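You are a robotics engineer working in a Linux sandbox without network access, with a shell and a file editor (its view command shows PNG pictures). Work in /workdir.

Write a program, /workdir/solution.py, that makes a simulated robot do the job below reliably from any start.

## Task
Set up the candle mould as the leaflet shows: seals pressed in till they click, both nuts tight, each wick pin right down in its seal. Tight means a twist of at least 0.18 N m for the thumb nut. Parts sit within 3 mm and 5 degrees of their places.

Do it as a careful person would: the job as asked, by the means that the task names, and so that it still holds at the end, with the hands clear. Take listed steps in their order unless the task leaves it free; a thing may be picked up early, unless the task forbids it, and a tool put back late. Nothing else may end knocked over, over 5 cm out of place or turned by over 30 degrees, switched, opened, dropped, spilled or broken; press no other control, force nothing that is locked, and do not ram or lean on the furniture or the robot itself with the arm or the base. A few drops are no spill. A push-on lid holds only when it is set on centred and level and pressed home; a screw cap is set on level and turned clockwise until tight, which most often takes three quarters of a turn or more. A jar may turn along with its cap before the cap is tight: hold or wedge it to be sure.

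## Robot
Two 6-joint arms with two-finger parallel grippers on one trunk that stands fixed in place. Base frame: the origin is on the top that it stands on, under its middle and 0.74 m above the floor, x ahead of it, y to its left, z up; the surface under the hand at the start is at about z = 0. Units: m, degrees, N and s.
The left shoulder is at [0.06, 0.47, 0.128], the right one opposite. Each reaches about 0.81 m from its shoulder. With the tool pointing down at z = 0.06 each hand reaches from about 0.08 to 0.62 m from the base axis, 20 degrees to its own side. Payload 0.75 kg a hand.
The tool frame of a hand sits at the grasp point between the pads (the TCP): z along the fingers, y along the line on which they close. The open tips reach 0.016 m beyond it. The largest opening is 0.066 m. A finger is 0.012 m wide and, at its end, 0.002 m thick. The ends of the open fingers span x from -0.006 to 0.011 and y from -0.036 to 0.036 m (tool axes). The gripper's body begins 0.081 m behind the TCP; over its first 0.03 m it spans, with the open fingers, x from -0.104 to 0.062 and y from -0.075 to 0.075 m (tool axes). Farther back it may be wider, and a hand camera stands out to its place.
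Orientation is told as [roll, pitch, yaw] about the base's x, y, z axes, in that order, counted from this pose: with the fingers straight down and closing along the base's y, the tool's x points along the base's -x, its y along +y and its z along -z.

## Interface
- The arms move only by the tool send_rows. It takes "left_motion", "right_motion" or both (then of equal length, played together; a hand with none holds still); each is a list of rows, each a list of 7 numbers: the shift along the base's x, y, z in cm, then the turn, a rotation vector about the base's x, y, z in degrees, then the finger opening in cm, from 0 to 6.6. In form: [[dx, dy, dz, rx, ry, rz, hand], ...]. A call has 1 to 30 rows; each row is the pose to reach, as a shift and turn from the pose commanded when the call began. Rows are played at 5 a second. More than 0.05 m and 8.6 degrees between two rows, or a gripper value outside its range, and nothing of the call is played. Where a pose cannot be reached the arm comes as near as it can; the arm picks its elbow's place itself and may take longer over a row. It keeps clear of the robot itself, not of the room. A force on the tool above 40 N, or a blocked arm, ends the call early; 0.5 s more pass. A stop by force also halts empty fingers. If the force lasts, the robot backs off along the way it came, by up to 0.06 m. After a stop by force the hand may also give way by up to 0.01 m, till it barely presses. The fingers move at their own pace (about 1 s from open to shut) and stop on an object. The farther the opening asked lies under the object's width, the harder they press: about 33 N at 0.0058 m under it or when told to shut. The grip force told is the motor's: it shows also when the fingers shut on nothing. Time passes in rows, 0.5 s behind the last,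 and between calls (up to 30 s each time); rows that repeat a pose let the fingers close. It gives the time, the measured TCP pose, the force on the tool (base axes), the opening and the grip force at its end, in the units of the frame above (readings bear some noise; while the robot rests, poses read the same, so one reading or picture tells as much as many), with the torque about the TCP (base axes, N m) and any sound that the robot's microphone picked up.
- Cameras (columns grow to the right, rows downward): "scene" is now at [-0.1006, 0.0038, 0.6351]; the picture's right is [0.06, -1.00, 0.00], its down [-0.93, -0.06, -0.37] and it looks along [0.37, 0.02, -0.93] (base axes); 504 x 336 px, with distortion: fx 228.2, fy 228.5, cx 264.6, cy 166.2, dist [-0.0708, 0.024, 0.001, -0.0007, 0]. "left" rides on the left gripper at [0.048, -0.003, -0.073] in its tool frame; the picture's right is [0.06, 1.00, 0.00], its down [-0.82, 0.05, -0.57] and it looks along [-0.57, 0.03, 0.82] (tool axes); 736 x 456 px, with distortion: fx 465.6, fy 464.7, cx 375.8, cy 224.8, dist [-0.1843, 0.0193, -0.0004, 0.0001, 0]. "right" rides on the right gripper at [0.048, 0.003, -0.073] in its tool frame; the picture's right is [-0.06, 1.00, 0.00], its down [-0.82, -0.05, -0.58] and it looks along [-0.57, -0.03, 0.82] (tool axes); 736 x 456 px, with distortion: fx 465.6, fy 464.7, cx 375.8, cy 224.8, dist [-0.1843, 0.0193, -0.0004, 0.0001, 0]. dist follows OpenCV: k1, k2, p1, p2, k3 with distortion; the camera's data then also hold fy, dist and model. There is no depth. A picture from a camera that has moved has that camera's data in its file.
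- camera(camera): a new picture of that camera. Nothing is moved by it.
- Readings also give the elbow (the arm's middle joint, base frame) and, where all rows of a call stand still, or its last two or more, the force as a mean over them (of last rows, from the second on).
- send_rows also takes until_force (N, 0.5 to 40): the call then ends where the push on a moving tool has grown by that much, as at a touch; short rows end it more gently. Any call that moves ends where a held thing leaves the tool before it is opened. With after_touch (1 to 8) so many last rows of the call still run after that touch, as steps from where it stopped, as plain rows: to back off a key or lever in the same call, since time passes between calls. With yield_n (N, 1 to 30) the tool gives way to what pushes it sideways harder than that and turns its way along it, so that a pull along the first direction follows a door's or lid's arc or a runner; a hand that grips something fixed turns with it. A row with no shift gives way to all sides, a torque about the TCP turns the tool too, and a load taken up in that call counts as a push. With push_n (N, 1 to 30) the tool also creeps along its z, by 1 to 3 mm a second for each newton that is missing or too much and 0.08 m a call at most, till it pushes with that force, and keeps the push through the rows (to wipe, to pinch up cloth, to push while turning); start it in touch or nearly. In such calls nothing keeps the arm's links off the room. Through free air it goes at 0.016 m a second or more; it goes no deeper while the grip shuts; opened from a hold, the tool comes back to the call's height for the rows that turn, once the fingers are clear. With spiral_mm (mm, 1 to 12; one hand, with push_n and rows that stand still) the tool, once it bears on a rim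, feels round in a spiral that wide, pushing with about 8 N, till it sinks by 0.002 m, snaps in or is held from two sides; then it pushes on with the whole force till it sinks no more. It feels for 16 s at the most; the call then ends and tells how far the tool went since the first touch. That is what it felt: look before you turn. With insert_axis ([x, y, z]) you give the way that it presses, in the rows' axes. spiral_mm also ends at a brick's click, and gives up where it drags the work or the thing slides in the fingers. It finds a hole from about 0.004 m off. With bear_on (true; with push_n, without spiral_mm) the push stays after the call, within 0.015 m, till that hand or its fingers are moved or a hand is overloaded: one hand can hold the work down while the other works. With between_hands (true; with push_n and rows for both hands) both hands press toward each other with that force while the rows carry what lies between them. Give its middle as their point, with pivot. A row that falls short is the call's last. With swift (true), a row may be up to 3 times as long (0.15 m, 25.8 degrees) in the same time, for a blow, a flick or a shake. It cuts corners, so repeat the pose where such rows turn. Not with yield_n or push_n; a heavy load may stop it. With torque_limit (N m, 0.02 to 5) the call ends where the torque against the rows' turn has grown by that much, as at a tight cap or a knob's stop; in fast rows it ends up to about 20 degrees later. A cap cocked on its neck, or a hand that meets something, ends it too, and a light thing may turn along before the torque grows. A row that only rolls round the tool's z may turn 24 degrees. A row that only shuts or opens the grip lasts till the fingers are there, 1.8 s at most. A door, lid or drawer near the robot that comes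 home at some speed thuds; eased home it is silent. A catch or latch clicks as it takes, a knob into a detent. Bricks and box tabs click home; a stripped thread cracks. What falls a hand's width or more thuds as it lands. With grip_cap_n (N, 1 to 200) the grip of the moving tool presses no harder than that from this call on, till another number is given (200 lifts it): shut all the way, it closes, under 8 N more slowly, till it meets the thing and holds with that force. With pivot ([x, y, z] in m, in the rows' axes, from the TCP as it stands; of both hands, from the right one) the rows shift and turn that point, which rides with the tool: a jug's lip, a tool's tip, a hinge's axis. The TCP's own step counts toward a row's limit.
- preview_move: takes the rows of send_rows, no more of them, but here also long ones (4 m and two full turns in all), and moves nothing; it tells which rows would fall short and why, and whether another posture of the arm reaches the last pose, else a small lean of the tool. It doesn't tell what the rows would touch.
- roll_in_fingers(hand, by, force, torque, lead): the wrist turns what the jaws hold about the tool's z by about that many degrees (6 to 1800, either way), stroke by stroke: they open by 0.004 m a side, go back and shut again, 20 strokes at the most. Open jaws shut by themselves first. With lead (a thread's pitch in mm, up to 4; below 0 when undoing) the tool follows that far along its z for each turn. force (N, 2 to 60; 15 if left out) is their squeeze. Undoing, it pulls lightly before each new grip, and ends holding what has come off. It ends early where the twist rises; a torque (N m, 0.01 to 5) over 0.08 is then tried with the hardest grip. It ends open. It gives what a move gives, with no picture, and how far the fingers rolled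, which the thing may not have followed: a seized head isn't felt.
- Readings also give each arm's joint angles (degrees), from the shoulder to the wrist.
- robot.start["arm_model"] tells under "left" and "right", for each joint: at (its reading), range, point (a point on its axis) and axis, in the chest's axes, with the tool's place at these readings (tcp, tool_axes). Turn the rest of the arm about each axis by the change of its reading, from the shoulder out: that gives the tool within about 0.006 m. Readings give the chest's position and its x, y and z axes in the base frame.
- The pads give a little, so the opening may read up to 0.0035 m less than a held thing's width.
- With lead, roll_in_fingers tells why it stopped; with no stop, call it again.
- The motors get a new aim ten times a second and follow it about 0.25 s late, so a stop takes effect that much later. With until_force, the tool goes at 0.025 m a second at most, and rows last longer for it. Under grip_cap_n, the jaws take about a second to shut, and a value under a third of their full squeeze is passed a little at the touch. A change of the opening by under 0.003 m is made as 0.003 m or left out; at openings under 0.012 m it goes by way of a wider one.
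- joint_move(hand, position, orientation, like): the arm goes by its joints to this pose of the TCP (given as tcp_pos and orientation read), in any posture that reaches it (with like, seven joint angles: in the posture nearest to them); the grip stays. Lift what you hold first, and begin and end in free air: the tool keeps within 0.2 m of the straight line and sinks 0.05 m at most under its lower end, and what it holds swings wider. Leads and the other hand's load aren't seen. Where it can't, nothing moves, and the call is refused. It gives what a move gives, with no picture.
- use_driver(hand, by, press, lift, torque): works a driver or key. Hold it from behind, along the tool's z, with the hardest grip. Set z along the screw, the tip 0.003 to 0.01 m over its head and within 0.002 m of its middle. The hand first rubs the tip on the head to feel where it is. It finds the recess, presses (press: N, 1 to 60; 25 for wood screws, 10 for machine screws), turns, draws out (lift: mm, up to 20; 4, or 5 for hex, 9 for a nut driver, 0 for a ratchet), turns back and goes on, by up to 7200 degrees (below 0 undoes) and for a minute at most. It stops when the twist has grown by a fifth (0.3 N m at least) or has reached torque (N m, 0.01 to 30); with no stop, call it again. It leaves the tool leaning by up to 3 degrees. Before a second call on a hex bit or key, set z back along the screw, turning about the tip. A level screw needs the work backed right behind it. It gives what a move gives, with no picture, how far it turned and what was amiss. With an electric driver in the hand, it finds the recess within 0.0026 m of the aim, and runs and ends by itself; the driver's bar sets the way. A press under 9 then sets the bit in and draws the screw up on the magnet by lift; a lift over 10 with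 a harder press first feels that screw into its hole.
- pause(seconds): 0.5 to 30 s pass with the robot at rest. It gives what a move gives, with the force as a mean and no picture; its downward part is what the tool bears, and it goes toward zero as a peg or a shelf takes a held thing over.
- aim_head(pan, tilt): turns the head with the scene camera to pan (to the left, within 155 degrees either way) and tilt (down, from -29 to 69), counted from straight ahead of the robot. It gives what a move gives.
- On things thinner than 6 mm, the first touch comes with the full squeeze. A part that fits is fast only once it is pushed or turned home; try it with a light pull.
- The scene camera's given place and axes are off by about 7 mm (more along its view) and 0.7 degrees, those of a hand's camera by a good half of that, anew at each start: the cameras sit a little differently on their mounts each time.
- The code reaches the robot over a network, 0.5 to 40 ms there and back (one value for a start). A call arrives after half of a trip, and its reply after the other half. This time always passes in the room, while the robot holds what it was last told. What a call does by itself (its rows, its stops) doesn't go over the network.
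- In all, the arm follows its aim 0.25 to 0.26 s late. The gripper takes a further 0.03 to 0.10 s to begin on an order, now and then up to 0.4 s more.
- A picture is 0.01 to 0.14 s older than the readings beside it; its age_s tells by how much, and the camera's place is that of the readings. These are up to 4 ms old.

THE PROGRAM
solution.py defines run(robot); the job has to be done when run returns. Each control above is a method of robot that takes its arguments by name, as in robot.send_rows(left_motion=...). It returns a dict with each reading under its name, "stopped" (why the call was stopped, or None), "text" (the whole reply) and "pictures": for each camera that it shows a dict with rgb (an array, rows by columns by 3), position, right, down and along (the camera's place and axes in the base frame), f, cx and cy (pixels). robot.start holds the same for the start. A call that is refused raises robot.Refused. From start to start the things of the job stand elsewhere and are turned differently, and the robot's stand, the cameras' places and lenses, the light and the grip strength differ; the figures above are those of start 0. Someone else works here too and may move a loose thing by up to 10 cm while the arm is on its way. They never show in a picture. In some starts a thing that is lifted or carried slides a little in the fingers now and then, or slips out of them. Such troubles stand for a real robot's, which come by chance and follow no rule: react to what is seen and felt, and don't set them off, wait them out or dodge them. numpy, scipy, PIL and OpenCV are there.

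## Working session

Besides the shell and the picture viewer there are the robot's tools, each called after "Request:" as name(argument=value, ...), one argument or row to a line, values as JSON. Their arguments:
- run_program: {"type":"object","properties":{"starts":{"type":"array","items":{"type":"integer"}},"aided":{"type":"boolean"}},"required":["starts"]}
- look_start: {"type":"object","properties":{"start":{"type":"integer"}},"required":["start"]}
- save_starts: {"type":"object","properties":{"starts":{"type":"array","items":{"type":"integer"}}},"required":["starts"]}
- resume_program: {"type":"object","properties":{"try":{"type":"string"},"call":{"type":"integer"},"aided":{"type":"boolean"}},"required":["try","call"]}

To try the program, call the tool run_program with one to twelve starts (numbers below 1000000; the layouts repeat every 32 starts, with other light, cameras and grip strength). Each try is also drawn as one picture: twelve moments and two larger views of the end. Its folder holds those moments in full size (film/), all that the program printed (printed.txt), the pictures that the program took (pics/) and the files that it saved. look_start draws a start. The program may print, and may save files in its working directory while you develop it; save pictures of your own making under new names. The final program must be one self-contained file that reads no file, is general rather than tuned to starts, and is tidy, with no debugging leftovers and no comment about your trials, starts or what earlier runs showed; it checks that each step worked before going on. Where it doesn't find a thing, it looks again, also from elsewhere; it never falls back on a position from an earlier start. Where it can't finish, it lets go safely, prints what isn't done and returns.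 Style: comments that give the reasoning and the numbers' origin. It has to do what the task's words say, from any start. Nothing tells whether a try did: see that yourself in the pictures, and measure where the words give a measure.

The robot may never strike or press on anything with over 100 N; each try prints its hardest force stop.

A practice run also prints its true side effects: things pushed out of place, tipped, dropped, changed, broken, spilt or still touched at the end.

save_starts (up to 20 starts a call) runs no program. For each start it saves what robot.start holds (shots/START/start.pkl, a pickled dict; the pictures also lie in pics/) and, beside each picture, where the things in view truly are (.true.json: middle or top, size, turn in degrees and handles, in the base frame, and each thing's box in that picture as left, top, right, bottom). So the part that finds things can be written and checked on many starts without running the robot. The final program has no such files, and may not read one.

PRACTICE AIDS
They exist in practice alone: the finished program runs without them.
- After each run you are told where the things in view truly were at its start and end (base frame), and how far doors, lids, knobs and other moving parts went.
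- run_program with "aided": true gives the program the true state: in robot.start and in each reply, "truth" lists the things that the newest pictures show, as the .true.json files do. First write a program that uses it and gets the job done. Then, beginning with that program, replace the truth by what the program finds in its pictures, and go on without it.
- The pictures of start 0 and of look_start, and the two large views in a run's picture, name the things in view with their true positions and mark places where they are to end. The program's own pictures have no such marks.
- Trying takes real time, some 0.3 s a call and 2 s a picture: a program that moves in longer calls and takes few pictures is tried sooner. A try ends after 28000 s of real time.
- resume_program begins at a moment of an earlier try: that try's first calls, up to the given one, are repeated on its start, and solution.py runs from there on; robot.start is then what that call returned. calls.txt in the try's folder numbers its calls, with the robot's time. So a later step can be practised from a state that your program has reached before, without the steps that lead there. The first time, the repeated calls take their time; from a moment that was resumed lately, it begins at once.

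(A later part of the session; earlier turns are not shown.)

```bash
cd /workdir; wc -l src/*.py dev/*.py; cat src/m1_math.py src/m2_shapes.py
```

```text
   171 src/m1_math.py
   247 src/m2_shapes.py
   204 src/m3_arm.py
    73 src/m4_plan.py
   280 src/m5_see.py
   110 src/m6_eyes.py
    88 dev/aid.py
    13 dev/chk.py
    13 dev/chk2.py
    24 dev/devtail.py
    23 dev/e1.py
    22 dev/e2.py
    15 dev/e3.py
    50 dev/explib.py
    26 dev/feas.py
    24 dev/fing0.py
    55 dev/fing1.py
    62 dev/fitbase.py
    19 dev/fiterr.py
    13 dev/fric.py
    17 dev/fric2.py
    21 dev/geo1.py
    16 dev/hull.py
     7 dev/kfit.py
    28 dev/kin.py
    23 dev/lagfit.py
     5 dev/lib.py
    54 dev/off.py
    12 dev/plot.py
    22 dev/probe.py
    13 dev/probe2.py
    23 dev/probe3.py
     8 dev/t.py
    10 dev/t2.py
     7 dev/t3.py
    32 dev/t4.py
     6 dev/t4b.py
    33 dev/t5.py
    18 dev/t6.py
    76 dev/vis0.py
    20 dev/x1.py
    42 dev/x10.py
    22 dev/x2.py
    14 dev/x3.py
    24 dev/x4.py
    22 dev/x5.py
    14 dev/x6.py
    24 dev/x7.py
    19 dev/x8.py
    15 dev/x9.py
  2179 total
import functools
import heapq
import itertools

import cv2
import numpy as np
from scipy.linalg import block_diag
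from scipy.spatial import ConvexHull
from scipy.spatial.transform import Rotation

MM = 1e-3
DEG = np.pi / 180


class Trouble(Exception):
    """A step did not work; the caller may try it again."""


# ---------------------------------------------------------------------------
# Poses: 4 x 4 matrices, metres and radians
# ---------------------------------------------------------------------------

def pose(R=np.eye(3), p=(0, 0, 0)):
    M = np.eye(4)
    M[:3, :3], M[:3, 3] = R, p
    return M


def inverse(M):
    return pose(M[:3, :3].T, -M[:3, :3].T @ M[:3, 3])


def turn(w):
    return cv2.Rodrigues(np.asarray(w, float))[0]


def turn_of(R):
    return Rotation.from_matrix(R).as_rotvec()


def twist(x):
    return pose(turn(x[3:6]), x[:3])


def untwist(M):
    return np.r_[M[:3, 3], turn_of(M[:3, :3])]


def about_x(a):
    c, s = np.cos(a), np.sin(a)
    return np.array([[1, 0, 0], [0, c, -s], [0, s, c]])


def about_y(a):
    c, s = np.cos(a), np.sin(a)
    return np.array([[c, 0, s], [0, 1, 0], [-s, 0, c]])


def about_z(a):
    c, s = np.cos(a), np.sin(a)
    return np.array([[c, -s, 0], [s, c, 0], [0, 0, 1]])


def apply(M, P):
    return np.asarray(P) @ M[:3, :3].T + M[:3, 3]


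def shifted(M, d):
    return pose(M[:3, :3], M[:3, 3] + d)


def raised(M, h):
    return shifted(M, (0, 0, h))


def nudged(M, x):
    """M shifted by x[:3] and turned by x[3:] about its own origin, both in the outer axes."""
    return pose(turn(x[3:6]) @ M[:3, :3], M[:3, 3] + x[:3])


def gap(M, goal):
    """The nudge that takes M to goal."""
    return np.r_[goal[:3, 3] - M[:3, 3], turn_of(goal[:3, :3] @ M[:3, :3].T)]


def upright(x, y, yaw=0.0, z=0.0):
    return pose(about_z(yaw), (x, y, z))


def yaw_of(M):
    return np.arctan2(M[1, 0], M[0, 0])


def tilt_of(M):
    return np.arccos(np.clip(M[2, 2], -1, 1))


def norm(v):
    return float(np.linalg.norm(v))


def wrap(a):
    return (a + np.pi) % (2 * np.pi) - np.pi


# ---------------------------------------------------------------------------
# Arm geometry, read off robot.start["arm_model"]
# ---------------------------------------------------------------------------

FINGERS_DOWN = np.diag([-1.0, 1.0, -1.0])
SHOULDER = {"left": np.array([0.06, 0.47, 0.128]), "right": np.array([0.06, -0.47, 0.128])}
UPPER_ARM = np.array([0.05955, 0, 0.3])
FOREARM, HAND = 0.3, 0.1997
# The joints turn about z, y, y, z, y, z. These are the left arm's ranges as planned with; the
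# right arm's mirror them. preview_move refuses the waist beyond 77 degrees inward and 64
# outward. The elbow is kept from straightening and the wrist bent one way, off their
# singular poses.
JOINT_RANGE = np.array([(-75.5, 62), (-62, 66), (33, 157), (-125, 125), (16, 120), (-167, 167)]) * DEG


def skeleton(shoulder, q):
    """Points on the six joint axes, the axes, and the tool pose, given the shoulder's pose."""
    R, p, points, axes = shoulder[:3, :3], shoulder[:3, 3], [], []
    for j, link in enumerate([None, None, UPPER_ARM, None, (0, 0, FOREARM), None]):
        if link is not None:
            p = p + R @ link
        roll = j in (0, 3, 5)
        points.append(p)
        axes.append(R[:, 2 if roll else 1])
        R = R @ (about_z if roll else about_y)(q[j])
    return np.array(points), np.array(axes), pose(R, p + HAND * R[:, 2])


def forward(shoulder, q):
    return skeleton(shoulder, q)[2]


def jacobian(shoulder, q, at=None):
    points, axes, tool = skeleton(shoulder, q)
    at = tool[:3, 3] if at is None else at
    return np.hstack([np.cross(axes, at - points), axes]).T


def joints_for(shoulder, M):
    """The elbow-up, wrist-bent joint angles for a tool pose; None beyond the arm's length."""
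    M = inverse(shoulder) @ M
    d = M[:3, 3] - HAND * M[:3, 2]
    upper, crook = norm(UPPER_ARM), np.arctan2(UPPER_ARM[0], UPPER_ARM[2])
    c = (d @ d - upper ** 2 - FOREARM ** 2) / (2 * upper * FOREARM)
    if abs(c) > 1:
        return None
    bend = np.arccos(c)
    waist = np.arctan2(d[1], d[0])
    lift = (np.arctan2(np.hypot(d[0], d[1]), d[2]) - crook
            - np.arctan2(FOREARM * np.sin(bend), upper + FOREARM * c))
    elbow = bend + crook
    W = (about_z(waist) @ about_y(lift + elbow)).T @ M[:3, :3]
    return np.array([waist, lift, elbow, np.arctan2(W[1, 2], W[0, 2]),
                     np.arccos(np.clip(W[2, 2], -1, 1)), np.arctan2(W[2, 1], -W[2, 0])])


def leeway(hand, q):
    """How far each joint is from the nearer end of its range."""
    q = q if hand == "left" else q * (-1, 1, 1, -1, 1, -1)
    return np.minimum(q - JOINT_RANGE[:, 0], JOINT_RANGE[:, 1] - q)


def leaning(azimuth, lean):
    """Tool axes with the fingers closing level. The camera looks toward azimuth; a positive
    lean swings the fingers that way (camera below), a negative one back (camera on top)."""
    return about_z(azimuth) @ about_y(-lean) @ FINGERS_DOWN
# ---------------------------------------------------------------------------
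# The kit. Sizes were measured in close-up pictures. A part's frame has its origin
# in the middle of its underside, z up, and x from the small mould to the large one.
# ---------------------------------------------------------------------------

SIZES = ("small", "medium", "large")
SOCKET_X = np.array([-56, -7, 50]) * MM
TUBE_R = np.array([16, 20, 24]) * MM
POST_X, POST_R, POST_TOP = 98 * MM, 4 * MM, 152 * MM
BASE_TOP = 16 * MM
FLANGE = 15 * MM
# Height of each part's underside in the finished mould.
SEAT_Z = {"seal": 15 * MM, "tube": 31 * MM, "pan": 101 * MM, "bridge": 123 * MM,
          "nut": 139 * MM, "pin": 26 * MM}


class Cylinder:
    def __init__(self, r, z0, z1, x=0.0):
        self.r, self.z0, self.z1, self.x = r, z0, z1, x

    def ring(self, r, z, n):
        a = np.arange(n) * 2 * np.pi / n
        return np.c_[self.x + r * np.cos(a), r * np.sin(a), np.full(n, z)]

    def corners(self):
        return np.vstack([self.ring(self.r, z, 12) for z in (self.z0, self.z1)])

    def loop(self):
        """Points round the side, seen from above, and their outward normals."""
        P = self.ring(self.r, 0, int(self.r / (0.5 * MM)) + 8)
        return P, (P - (self.x, 0, 0)) / self.r

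    def balls(self, step):
        """Rows of x, y, z, radius that cover the surface; a rod is a string of beads."""
        if self.r < 5 * MM:
            z = np.arange(self.z1 - self.r / 2, self.z0, -4 * MM)
            return np.c_[np.full(len(z), self.x), 0 * z, z, np.full(len(z), self.r)]
        rings = [(self.r, z) for z in np.arange(self.z1, self.z0, -step)]
        rings += [(r, self.z1) for r in np.arange(self.r - step, 0, -step)]
        P = np.vstack([self.ring(r, z, int(2 * np.pi * r / step) + 3) for r, z in rings])
        return np.c_[P, np.zeros(len(P))]

    def hides(self, P, eye, grow):
        """Which sight lines from the points P to the eye pass through the solid."""
        d, o = eye - P + 1e-12, P[:, :2] - (self.x, 0)
        a, b = (d[:, :2] ** 2).sum(1), (o * d[:, :2]).sum(1)
        disc = b * b - a * ((o * o).sum(1) - (self.r + grow) ** 2)
        root = np.sqrt(np.maximum(disc, 0))
        ta, tb = (self.z0 - grow - P[:, 2]) / d[:, 2], (self.z1 + grow - P[:, 2]) / d[:, 2]
        enter = np.maximum(np.maximum((-b - root) / a, np.minimum(ta, tb)), 0)
        leave = np.minimum(np.minimum((-b + root) / a, np.maximum(ta, tb)), 1)
        return (disc > 0) & (leave > enter)


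class Box:
    def __init__(self, x, y, z, corner=1.5):
        """Ranges in millimetres, and how far the upright edges are rounded."""
        self.lo, self.hi = np.array([x, y, z], float).T * MM
        self.z0, self.z1, self.corner = self.lo[2], self.hi[2], corner * MM

    def loop(self):
        P, out = [], []
        for along, across in ((0, 1), (1, 0)):
            a, b = self.lo[along] + self.corner, self.hi[along] - self.corner
            t = np.linspace(a, b, min(int((b - a) / (3 * MM)) + 3, 36))
            for level, sign in ((self.lo[across], -1), (self.hi[across], 1)):
                P.append(np.outer(t, np.eye(3)[along]) + level * np.eye(3)[across])
                out.append(np.tile(sign * np.eye(3)[across], (len(t), 1)))
        return np.vstack(P), np.vstack(out)

    def corners(self):
        return np.array(list(itertools.product(*zip(self.lo, self.hi))))

    def balls(self, step):
        axes = [np.linspace(a, b, int((b - a) / step) + 2) for a, b in zip(self.lo, self.hi)]
        P = np.array(list(itertools.product(*axes)))
        P = P[((P[:, :2] == self.lo[:2]).any(1) | (P == self.hi).any(1))]
        return np.c_[P, np.zeros(len(P))]

    def hides(self, P, eye, grow):
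        d = eye - P + 1e-12
        ta, tb = (self.lo - grow - P) / d, (self.hi + grow - P) / d
        return np.minimum(np.maximum(ta, tb).min(1), 1) > np.maximum(np.minimum(ta, tb).max(1), 0)


def solids_of(kind, r):
    if kind == "seal":
        return [Cylinder(r + 1 * MM, 0, FLANGE), Cylinder(r - 2.3 * MM, FLANGE, 27 * MM)]
    if kind == "tube":
        return [Cylinder(r, 0, 75 * MM)]
    if kind == "base":
        return [Box((-115, 115), (-40, 40), (0, BASE_TOP / MM), 8)] + [
            Cylinder(POST_R, BASE_TOP, POST_TOP, s * POST_X) for s in (-1, 1)]
    return {"pan": [Box((-111, 111), (-29, 29), (0, 22))],
            "bridge": [Box((-111, 111), (-9, 9), (0, 16))],
            "nut": [Cylinder(14 * MM, 0, 16 * MM)],
            "pin": [Cylinder(1.5 * MM, 0, 111 * MM), Cylinder(7 * MM, 111 * MM, 133 * MM)],
            "block": [Box((-68, 68), (-15, 15), (0, 38))],
            # The leaflet is a leaning board; its frame lies in the middle of its lower edge.
            "leaflet": [Box((-212, 212), (0, 6), (0, 320))]}[kind]


def planes_of(points):
    return np.unique(np.round(ConvexHull(points).equations, 6), axis=0)


class Part:
    def __init__(self, kind, size=None, at=None):
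        self.kind, self.size, self.pose = kind, size, at
        self.r = TUBE_R[size] if kind in ("seal", "tube") else None
        self.name = f"{SIZES[size]} {kind}" if self.r else kind
        self.round = kind in ("seal", "tube", "nut", "pin")
        self.solids = solids_of(kind, self.r)
        self.balls = np.vstack([s.balls((16 if kind == "leaflet" else 7) * MM) for s in self.solids])
        self.corners = np.vstack([s.corners() for s in self.solids])
        self.height = self.corners[:, 2].max()
        self.placed = False
        self.squash = 1.0

    def middle(self):
        return apply(self.pose, (0, 0, self.height / 2))


# ---------------------------------------------------------------------------
# Clearance
# ---------------------------------------------------------------------------

# The gripper as convex pieces in the tool frame, drawn round it in pictures that the other
# hand took. A finger is given for the +y side, with y counted from its pad.
def finger_piece(*levels):
    return MM * np.array([(x, y, z) for xs, ys, z in levels for x in xs for y in ys], float)


FINGER_TIP = finger_piece(((-4, 9), (0, 3), 16), ((-6, 10), (6,), 9), ((-15, 16), (0, 13), -8))
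FINGER = finger_piece(((-15, 16), (0, 13), -8), ((-29, 29), (3,), -41), ((-20, 20), (26,), -37),
                      ((-29, 29), (4, 26), -68))
GRIPPER_BODY = [Box((-28, 22), (-75, 75), (-96, -68)).corners(),       # rail
                Box((-40, 22), (-25, 25), (-190, -96)).corners(),      # motors
                Box((22, 62), (-11, 11), (-92, -70)).corners(),        # hand camera
                Box((-104, -40), (-23, 23), (-137, -90)).corners()]    # bracket opposite
OPEN = 66 * MM
AMPLE = 40 * MM


class Body:
    """What rides on the wrist: the gripper at some opening and perhaps a held part."""
    cache = {}

    def __init__(self, opening, held=None, grasp=None):
        key = round(opening / MM)
        if key not in self.cache:
            pieces = [(piece + (0, key * MM / 2, 0)) * (1, side, 1)
                      for piece in (FINGER_TIP, FINGER) for side in (1, -1)] + GRIPPER_BODY
            self.cache[key] = pieces, [planes_of(p) for p in pieces]
        pieces, planes = self.cache[key]
        if held is not None:
            load = [apply(inverse(grasp), s.corners()) for s in held.solids]
            pieces, planes = pieces + load, planes + [planes_of(p) for p in load]
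        self.corners, self.planes = np.vstack(pieces), np.vstack(planes).astype(np.float32)
        self.starts = np.cumsum([0] + [len(p) for p in planes[:-1]])
        self.lo, self.hi = self.corners.min(0) - AMPLE, self.corners.max(0) + AMPLE


class Room:
    """The table and everything on it, as a cloud of small balls."""

    def __init__(self, parts, extra=()):
        clouds = [np.c_[apply(p.pose, p.balls[:, :3]), p.balls[:, 3]] for p in parts]
        # The robot's own camera pole and arm bases. The controller refuses poses near them,
        # so they are drawn generously.
        z = np.arange(0, 0.7, 0.015)
        clouds.append(np.c_[-0.02 - 0.1 * z, 0 * z, z, np.where(z < 0.03, 0.06, 0.045)])
        for shoulder in SHOULDER.values():
            foot = Cylinder(0.11, 0, 0.025).balls(0.015)
            clouds += [foot + (*shoulder[:2], 0, 0.005), [(*shoulder[:2], 0.06, 0.075)]]
        balls = np.vstack(clouds + list(extra))
        self.centres, self.radii = balls[:, :3].T.astype(np.float32), balls[:, 3].astype(np.float32)
        self.tall = balls[balls[:, 2] + balls[:, 3] > 0.07][::2]

    def clearance(self, arm, q, body):
        """Smallest gap between the arm and the room, counted up to AMPLE."""
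        points, _, tool = skeleton(arm.shoulder, q)
        least = min(AMPLE, apply(tool, body.corners)[:, 2].min())
        back = inverse(tool).astype(np.float32)
        local = back[:3, :3] @ self.centres + back[:3, 3:]
        near = ((local + self.radii > body.lo[:, None]) & (local - self.radii < body.hi[:, None])).all(0)
        if near.any():
            d = body.planes[:, :3] @ local[:, near] + body.planes[:, 3:]
            d = np.min([piece.max(0) for piece in np.split(d, body.starts[1:])], axis=0)
            least = min(least, (d - self.radii[near]).min())
        # The forearm, as a capsule of 4 cm from elbow to wrist.
        elbow, along = points[2], points[4] - points[2]
        rel = self.tall[:, :3] - elbow
        rel -= np.clip(rel @ along / (along @ along), 0, 1)[:, None] * along
        return float(min(least, (np.sqrt((rel * rel).sum(1)) - self.tall[:, 3]).min() - 0.04))

    def passable(self, arm, a, b, body, margin):
        """Whether the straight way in joint space keeps the margin. Each step is no longer
        than the gap just found allows."""
        sweep = np.abs(b - a) @ (0.7, 0.7, 0.55, 0.3, 0.3, 0.14) + 1e-9
        s = 0.0
        while s < 1:
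            free = self.clearance(arm, a + s * (b - a), body)
            if free < margin:
                return False
            s += max(free - margin / 2, 3 * MM) / sweep
        return True

    def route(self, arm, start, goal, body, margin=18 * MM):
        """Joint waypoints from start to goal: the shortest way over a small road map of poses
        above and behind both ends. Ends that are themselves tight are left and entered with
        a margin to match."""
        nodes = [start, goal]
        for q in (start, goal):
            M = arm.tool(q)
            inward = arm.shoulder[:3, 3] - M[:3, 3]
            inward = np.r_[inward[:2], 0] / norm(inward[:2])
            for up, back in itertools.product((0.03, 0.07, 0.13, 0.2), (0, 0.05, 0.12)):
                for way in (inward, np.array([-1.0, 0, 0]))[:2 if back else 1]:
                    nodes.append(arm.reach(shifted(M, way * back + (0, 0, up))))
            for roll in (q[5], (start[5] + goal[5]) / 2):
                nodes.append(np.r_[q[0], np.array([-20, 90, 0, 100]) * DEG, roll])
        nodes = [q for q in nodes if q is not None]
        free = [self.clearance(arm, q, body) for q in nodes]
        places = [arm.tool(q)[:3, 3] for q in nodes]
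        queue, reached = [(0.0, 0.0, [0])], set()
        length = lambda i, j: norm(places[i] - places[j]) + 0.05 * np.abs(nodes[i] - nodes[j]).max()
        while queue:
            _, cost, path = heapq.heappop(queue)
            j = path[-1]
            if j in reached:
                continue
            if len(path) > 1:
                i = path[-2]
                need = min(margin, min(free[i], free[j]) - 2 * MM)
                if need < margin - 2 * MM and length(i, j) > 0.15:
                    continue
                if not self.passable(arm, nodes[i], nodes[j], body, need):
                    continue
            if j == 1:
                return [nodes[k] for k in path]
            reached.add(j)
            for k in range(1, len(nodes)):
                if k not in reached and (k == 1 or free[k] > margin):
                    step = cost + length(j, k) + 0.02
                    heapq.heappush(queue, (step + length(k, 1), step, path + [k]))
        return None
```

```bash
cd /workdir; cat src/m3_arm.py src/m4_plan.py
```

```text
# ---------------------------------------------------------------------------
# Moving an arm
# ---------------------------------------------------------------------------

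# Joint stiffness in N m per radian, from the torque read against the lag while pressing.
STIFFNESS = np.array([80, 240, 240, 60, 80, 25])


def dead_band(shoulder, q):
    """How far a joint's aim has to lie from the joint before it moves down (row 0) or up
    (row 1). The band's middle and width grow with the weight on the joint; the factors
    (degrees, degrees per N m) were fitted to slow steps all over the workspace."""
    points, axes, tool = skeleton(shoulder, q)
    masses = [(1, 0.79, (points[1] + 2 * points[2]) / 3),
              (2, 0.73, points[2] + 0.62 * (points[4] - points[2])),
              (4, 0.72, apply(tool, (-0.007, 0, -0.104)))]
    load = sum((np.arange(6) <= last) * (axes * np.cross(centre - points, (0, 0, -9.81 * mass))).sum(1)
               for last, mass, centre in masses)
    middle = -load * (0, 0.145, 0.135, 0.65, 0.25, 0)
    half = (0.14, 0.19, 0.08, 0.1, 0.16, 0.1) + np.abs(load) * (0, 0.087, 0.09, 0, 0, 0)
    return np.array([middle - half, middle + half]) * DEG


class Arm:
    """All poses and joint angles here are true ones: readings plus the offsets found by
    calibration. Only `aim`, the pose last commanded, is in the controller's terms."""

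    def __init__(self, link, hand):
        self.link, self.hand = link, hand
        self.nominal = self.shoulder = pose(p=SHOULDER[hand])
        self.offset = np.zeros(6)
        self.learnt = np.zeros((2, 6))
        self.opening = OPEN
        self.aim = None

    def read(self, name):
        return self.link.latest[f"{self.hand}_{name}"]

    def q_read(self):
        R = Rotation.from_euler("xyz", self.read("orientation"), degrees=True).as_matrix()
        return joints_for(self.nominal, pose(R @ FINGERS_DOWN, self.read("tcp_pos")))

    def q(self):
        return self.q_read() + self.offset

    def tool(self, q=None):
        return forward(self.shoulder, self.q() if q is None else q)

    def reach(self, M):
        """Joint angles for a tool pose, or None if they are out of range."""
        q = joints_for(self.shoulder, M)
        return q if q is not None and leeway(self.hand, q - self.offset).min() > 0 else None

    def band(self, q):
        return dead_band(self.shoulder, q) + self.learnt

    def take_charge(self, q=None):
        """Rows count from the commanded pose, which no reading tells. A joint move sets it."""
        q = self.q() if q is None else q
        aim = q - self.offset + self.band(q).mean(0)
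        M = forward(self.nominal, aim)
        angles = Rotation.from_matrix(M[:3, :3] @ FINGERS_DOWN).as_euler("xyz", degrees=True)
        self.link.call("joint_move", hand=self.hand, position=M[:3, 3].tolist(),
                       orientation=angles.tolist())
        self.aim = aim

    def play(self, aims, **options):
        """Sends joint aims as rows. Returns False if the robot did not get through them."""
        if self.aim is None:
            # The last call was cut short, which leaves the command about where the arm is.
            start = self.q_read()
        else:
            start = self.aim
        # send_rows refuses steps over 5 cm or 8.6 degrees (24 for a pure roll); those are split.
        steps = []
        for a, b in zip([start] + aims, aims):
            d = gap(forward(self.nominal, a), forward(self.nominal, b))
            widest = 23 * DEG if np.allclose(a[:5], b[:5]) else 8 * DEG
            n = int(max(norm(d[:3]) / 0.047, norm(d[3:]) / widest)) + 1
            steps += [a + (b - a) * k / n for k in range(1, n + 1)]
        # Twenty rows turn less than half a circle, so their rotation vectors do not wrap.
        for k in range(0, len(steps), 20):
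            origin = forward(self.nominal, start)
            shifts = [gap(origin, forward(self.nominal, a)) for a in steps[k:k + 20]]
            rows = [[*(s[:3] * 100).tolist(), *(s[3:] / DEG).tolist(), self.opening * 100] for s in shifts]
            reply = self.link.call("send_rows", **{f"{self.hand}_motion": rows}, **options)
            if reply["stopped"] or any("out of reach" in key for key in reply):
                self.aim = None
                return False
            start = steps[k:k + 20][-1]
        if self.aim is not None:
            self.aim = start
        return True

    def lag(self):
        return self.band(self.q()).mean(0) if self.aim is None else self.aim - self.q_read()

    def follow(self, path, push=None, hold=1, **options):
        """Goes through the joint angles in path, one a row. Each joint's aim leads it by the
        edge of its dead band. push holds a joint torque for each row, made by aiming beyond."""
        before = here = self.q()
        low, high = self.band(here)
        lag = np.clip(self.lag(), low, high)
        heading, aims = np.zeros(6), []
        for k, q in enumerate(path):
            moving = np.abs(q - here) > 0.03 * DEG
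            heading = np.where(moving, np.sign(q - here), heading)
            here = np.where(moving, q, here)
            spring = 0 if push is None else push[k] / STIFFNESS
            side = np.where(np.abs(spring) > 0.05 * DEG, np.sign(spring), heading)
            low, high = self.band(q)
            aims.append(q - self.offset + spring + np.where(side > 0, high, np.where(side < 0, low, lag)))
        done = self.play(aims + aims[-1:] * hold, **options)
        self.link.note("follow", self.hand, before, np.array(path), heading, self.q(), self.lag(), self.learnt.copy(), push is None)  # DEV
        return done, heading * (np.abs(self.q() - before) > 0.02 * DEG)

    def move(self, path):
        """follow in free air, where what is left of the lag tells the dead band's edge."""
        done, heading = self.follow(path)
        if not done:
            raise Trouble(f"the {self.hand} arm was stopped")
        miss = self.lag() - self.band(self.q())
        for row, way in enumerate((-1, 1)):
            self.learnt[row] += 0.25 * np.clip(miss[row], -DEG, DEG) * (heading == way)

    def spaced(self, corners, pace):
        """Rows along a polyline in joint space, easing in and out at each corner. At pace 1
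        a row is 4 cm or 7 degrees, just within the limits of send_rows."""
        path = []
        for a, b in zip(corners, corners[1:]):
            s = np.linspace(0, 1, 25)
            poses = [self.tool(a + t * (b - a)) for t in s]
            steps = [gap(m, n) for m, n in zip(poses, poses[1:])]
            cost = np.cumsum([0] + [max(norm(d[:3]) / 0.04, norm(d[3:]) / (7 * DEG), 1e-9) for d in steps])
            n = int(np.ceil(cost[-1] / pace)) + 1
            rate = np.minimum(np.minimum(np.arange(n) + 1, n - np.arange(n)) / 2, 1)
            path += [a + t * (b - a) for t in np.interp(np.cumsum(rate) / rate.sum() * cost[-1], cost, s)]
        return path

    def travel(self, corners, pace=1.0):
        if self.aim is None:
            self.take_charge()
        self.move(self.spaced(corners, pace))

    def line(self, goal, step, start=None):
        """Joint angles along the straight way to a tool pose, `step` metres apart."""
        start = self.tool() if start is None else start
        d = gap(start, goal)
        n = int(max(norm(d[:3]) / step, norm(d[3:]) / (5 * DEG))) + 1
        path = [joints_for(self.shoulder, nudged(start, d * k / n)) for k in range(1, n + 1)]
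        if any(q is None for q in path):
            raise Trouble(f"out of the {self.hand} arm's reach")
        return path

    def glide(self, goal, step=10 * MM):
        self.move(self.line(goal, step))

    def settle(self, goal, spot=(0, 0, 0), within=0.5 * MM, tries=8):
        """Brings a spot, given in the tool frame, to where it is at the goal pose. Height and
        turn matter less, so the last millimetre is left to the joints that have little
        friction. Returns the level miss that remains."""
        for k in range(tries + 1):
            q, now = self.q(), self.tool()
            at = apply(now, spot)
            miss = np.r_[apply(goal, spot) - at, gap(now, goal)[3:]]
            level = norm(miss[:2])
            if k == tries or (level < within and abs(miss[2]) < 2.5 * within and norm(miss[3:]) < 1200 * within * DEG):
                self.link.note("settle", self.hand, k, miss)  # DEV
                return level
            weight = np.array([1, 1, 0.5, 0.04, 0.04, 0.04])
            J = jacobian(self.shoulder, q, at) * weight[:, None]
            dislike = np.diag(np.array([0.02, 0.08, 0.04, 0.02, 0.005, 0.005]) ** 2) * (norm(miss[:3]) < 3 * MM)
            self.move([q + np.linalg.solve(J.T @ J + dislike + 1e-8 * np.eye(6), J.T @ (miss * weight))])

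    def press(self, goal, force, step=2 * MM, hold=2):
        """Goes straight to goal and there builds up a force (a vector, N) by aiming beyond it
        as far as the soft joints yield under that force, so that it has no sideways part."""
        path = self.line(goal, step)
        torque = jacobian(self.shoulder, path[-1])[:3].T @ force
        ramp = int(norm(force) / 4) + 1
        push = [0 * torque] * len(path) + [torque * k / ramp for k in range(1, ramp + 1)]
        return self.follow(path + path[-1:] * ramp, push, hold)[0]

    def set_fingers(self, opening, **options):
        self.opening = float(np.clip(opening, 0, OPEN))
        aim = self.q_read() if self.aim is None else self.aim
        self.play([aim] * 2, **options)


class Link:
    """The robot, with the newest readings kept at hand."""

    def __init__(self, robot):
        self.robot, self.latest, self.sounds = robot, robot.start, []
        self.note = getattr(robot, "note", lambda *a: None)  # DEV

    def call(self, name, **arguments):
        try:
            reply = getattr(self.robot, name)(**arguments)
        except self.robot.Refused as refusal:
            raise Trouble(f"{name} was refused: {refusal}") from refusal
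        if "left_tcp_pos" in reply:
            self.latest = reply
        return reply
# ---------------------------------------------------------------------------
# Choosing a grip
# ---------------------------------------------------------------------------

# Where the pads bear on a thing, in the tool frame: on the fingers' middle line, 8 mm from the tips.
PINCH = np.array([2.5, 0, 8]) * MM


class Grip:
    """A way to hold a part: the tool's pose in the part's frame and the width between the pads."""

    def __init__(self, at, azimuth, lean, width, cost, spare=16 * MM):
        R = leaning(azimuth * DEG, lean * DEG)
        self.pose = pose(R, np.array(at) * MM - R @ PINCH)
        self.lean, self.width, self.cost = lean, width, cost
        self.wide = min(OPEN, width + spare)
        self.loose = min(OPEN, width + 7 * MM)


def grips_of(part, relay=False):
    """Grips with the part standing upright. relay adds those that only serve to shift it."""
    if part.kind == "seal":
        return [Grip((0, 0, 24.5), 0, lean, 2 * part.r - 4.6 * MM, (lean / 50) ** 2)
                for lean in range(-50, 61, 10)]
    if part.kind == "tube":
        return [Grip((0, 0, 60), 0, lean, 2 * part.r, (lean / 50) ** 2) for lean in range(-50, 51, 10)]
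    if part.kind == "nut":
        return [Grip((0, 0, 11.5), 0, lean, 28 * MM, (lean / 50) ** 2)
                for lean in (range(-30, 31, 10) if relay else [0])]
    if part.kind == "pin":
        return [Grip((0, 0, 122), 0, lean, 14 * MM, ((lean + 62) / 15) ** 2) for lean in (-70, -65, -60, -55)]
    width, z = (58 * MM, 13) if part.kind == "pan" else (18 * MM, 11.5)
    grips = [Grip((x, 0, z), azimuth, lean, width, (lean / 30) ** 2 + (x / 25) ** 2)
             for x in (range(-45, 46, 15) if relay else (-15, 0, 15))
             for azimuth in (0, 180) for lean in range(-40 if relay else -20, 41 if relay else 21, 10)]
    if relay and part.kind == "pan":
        # Across one of the two end compartments, which lets the tool lean the other way.
        grips += [Grip((x, 0, 20), azimuth, lean, 26.5 * MM, 4 + (lean / 30) ** 2, 12 * MM)
                  for x in (-97.7, 97.7) for azimuth in (90, -90) for lean in range(-30, 31, 10)]
    return grips


class Station:
    """The arm at a part's place with a given grip: where it takes the part up or sets it down."""

    def __init__(self, arm, grip, part_pose, rise, cost):
        self.arm, self.grip, self.part_pose, self.rise, self.cost = arm, grip, part_pose, rise, cost
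        self.tool = part_pose @ grip.pose


def stations(arm, grip, part, at, room, opening, rise, step=10):
    """The ways to bring this grip to a part at the pose `at`, coming straight down from `rise`
    above, the best first. A round part may be met from any side."""
    body, found = Body(opening), []
    comfort = np.array([3, 5, 15, 50, 20, 12]) * DEG
    for spin in range(0, 360, step) if part.round else [0]:
        spun = at @ pose(about_z(spin * DEG))
        tool = spun @ grip.pose
        low = arm.reach(tool)
        high = None if low is None else arm.reach(raised(tool, rise))
        if high is None or np.abs(high - low).max() > 1:
            continue
        tight = room.clearance(arm, low, body)
        if tight < 1.5 * MM:
            continue
        # Being close from above is harmless, so the sideways gap is taken a little higher.
        side = room.clearance(arm, low + (high - low) * min(1, 12 * MM / rise), body)
        if side < 4 * MM:
            continue
        strain = np.maximum(1 - np.minimum(leeway(arm.hand, low), leeway(arm.hand, high)) / comfort, 0)
        cost = max(2 - side / (10 * MM), 0) ** 2 * 2 + max(1 - tight / (6 * MM), 0) + 2 * strain @ strain
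        found.append(Station(arm, grip, spun, rise, cost + 0.05 * low[5] ** 2))
    return sorted(found, key=lambda s: s.cost)
```

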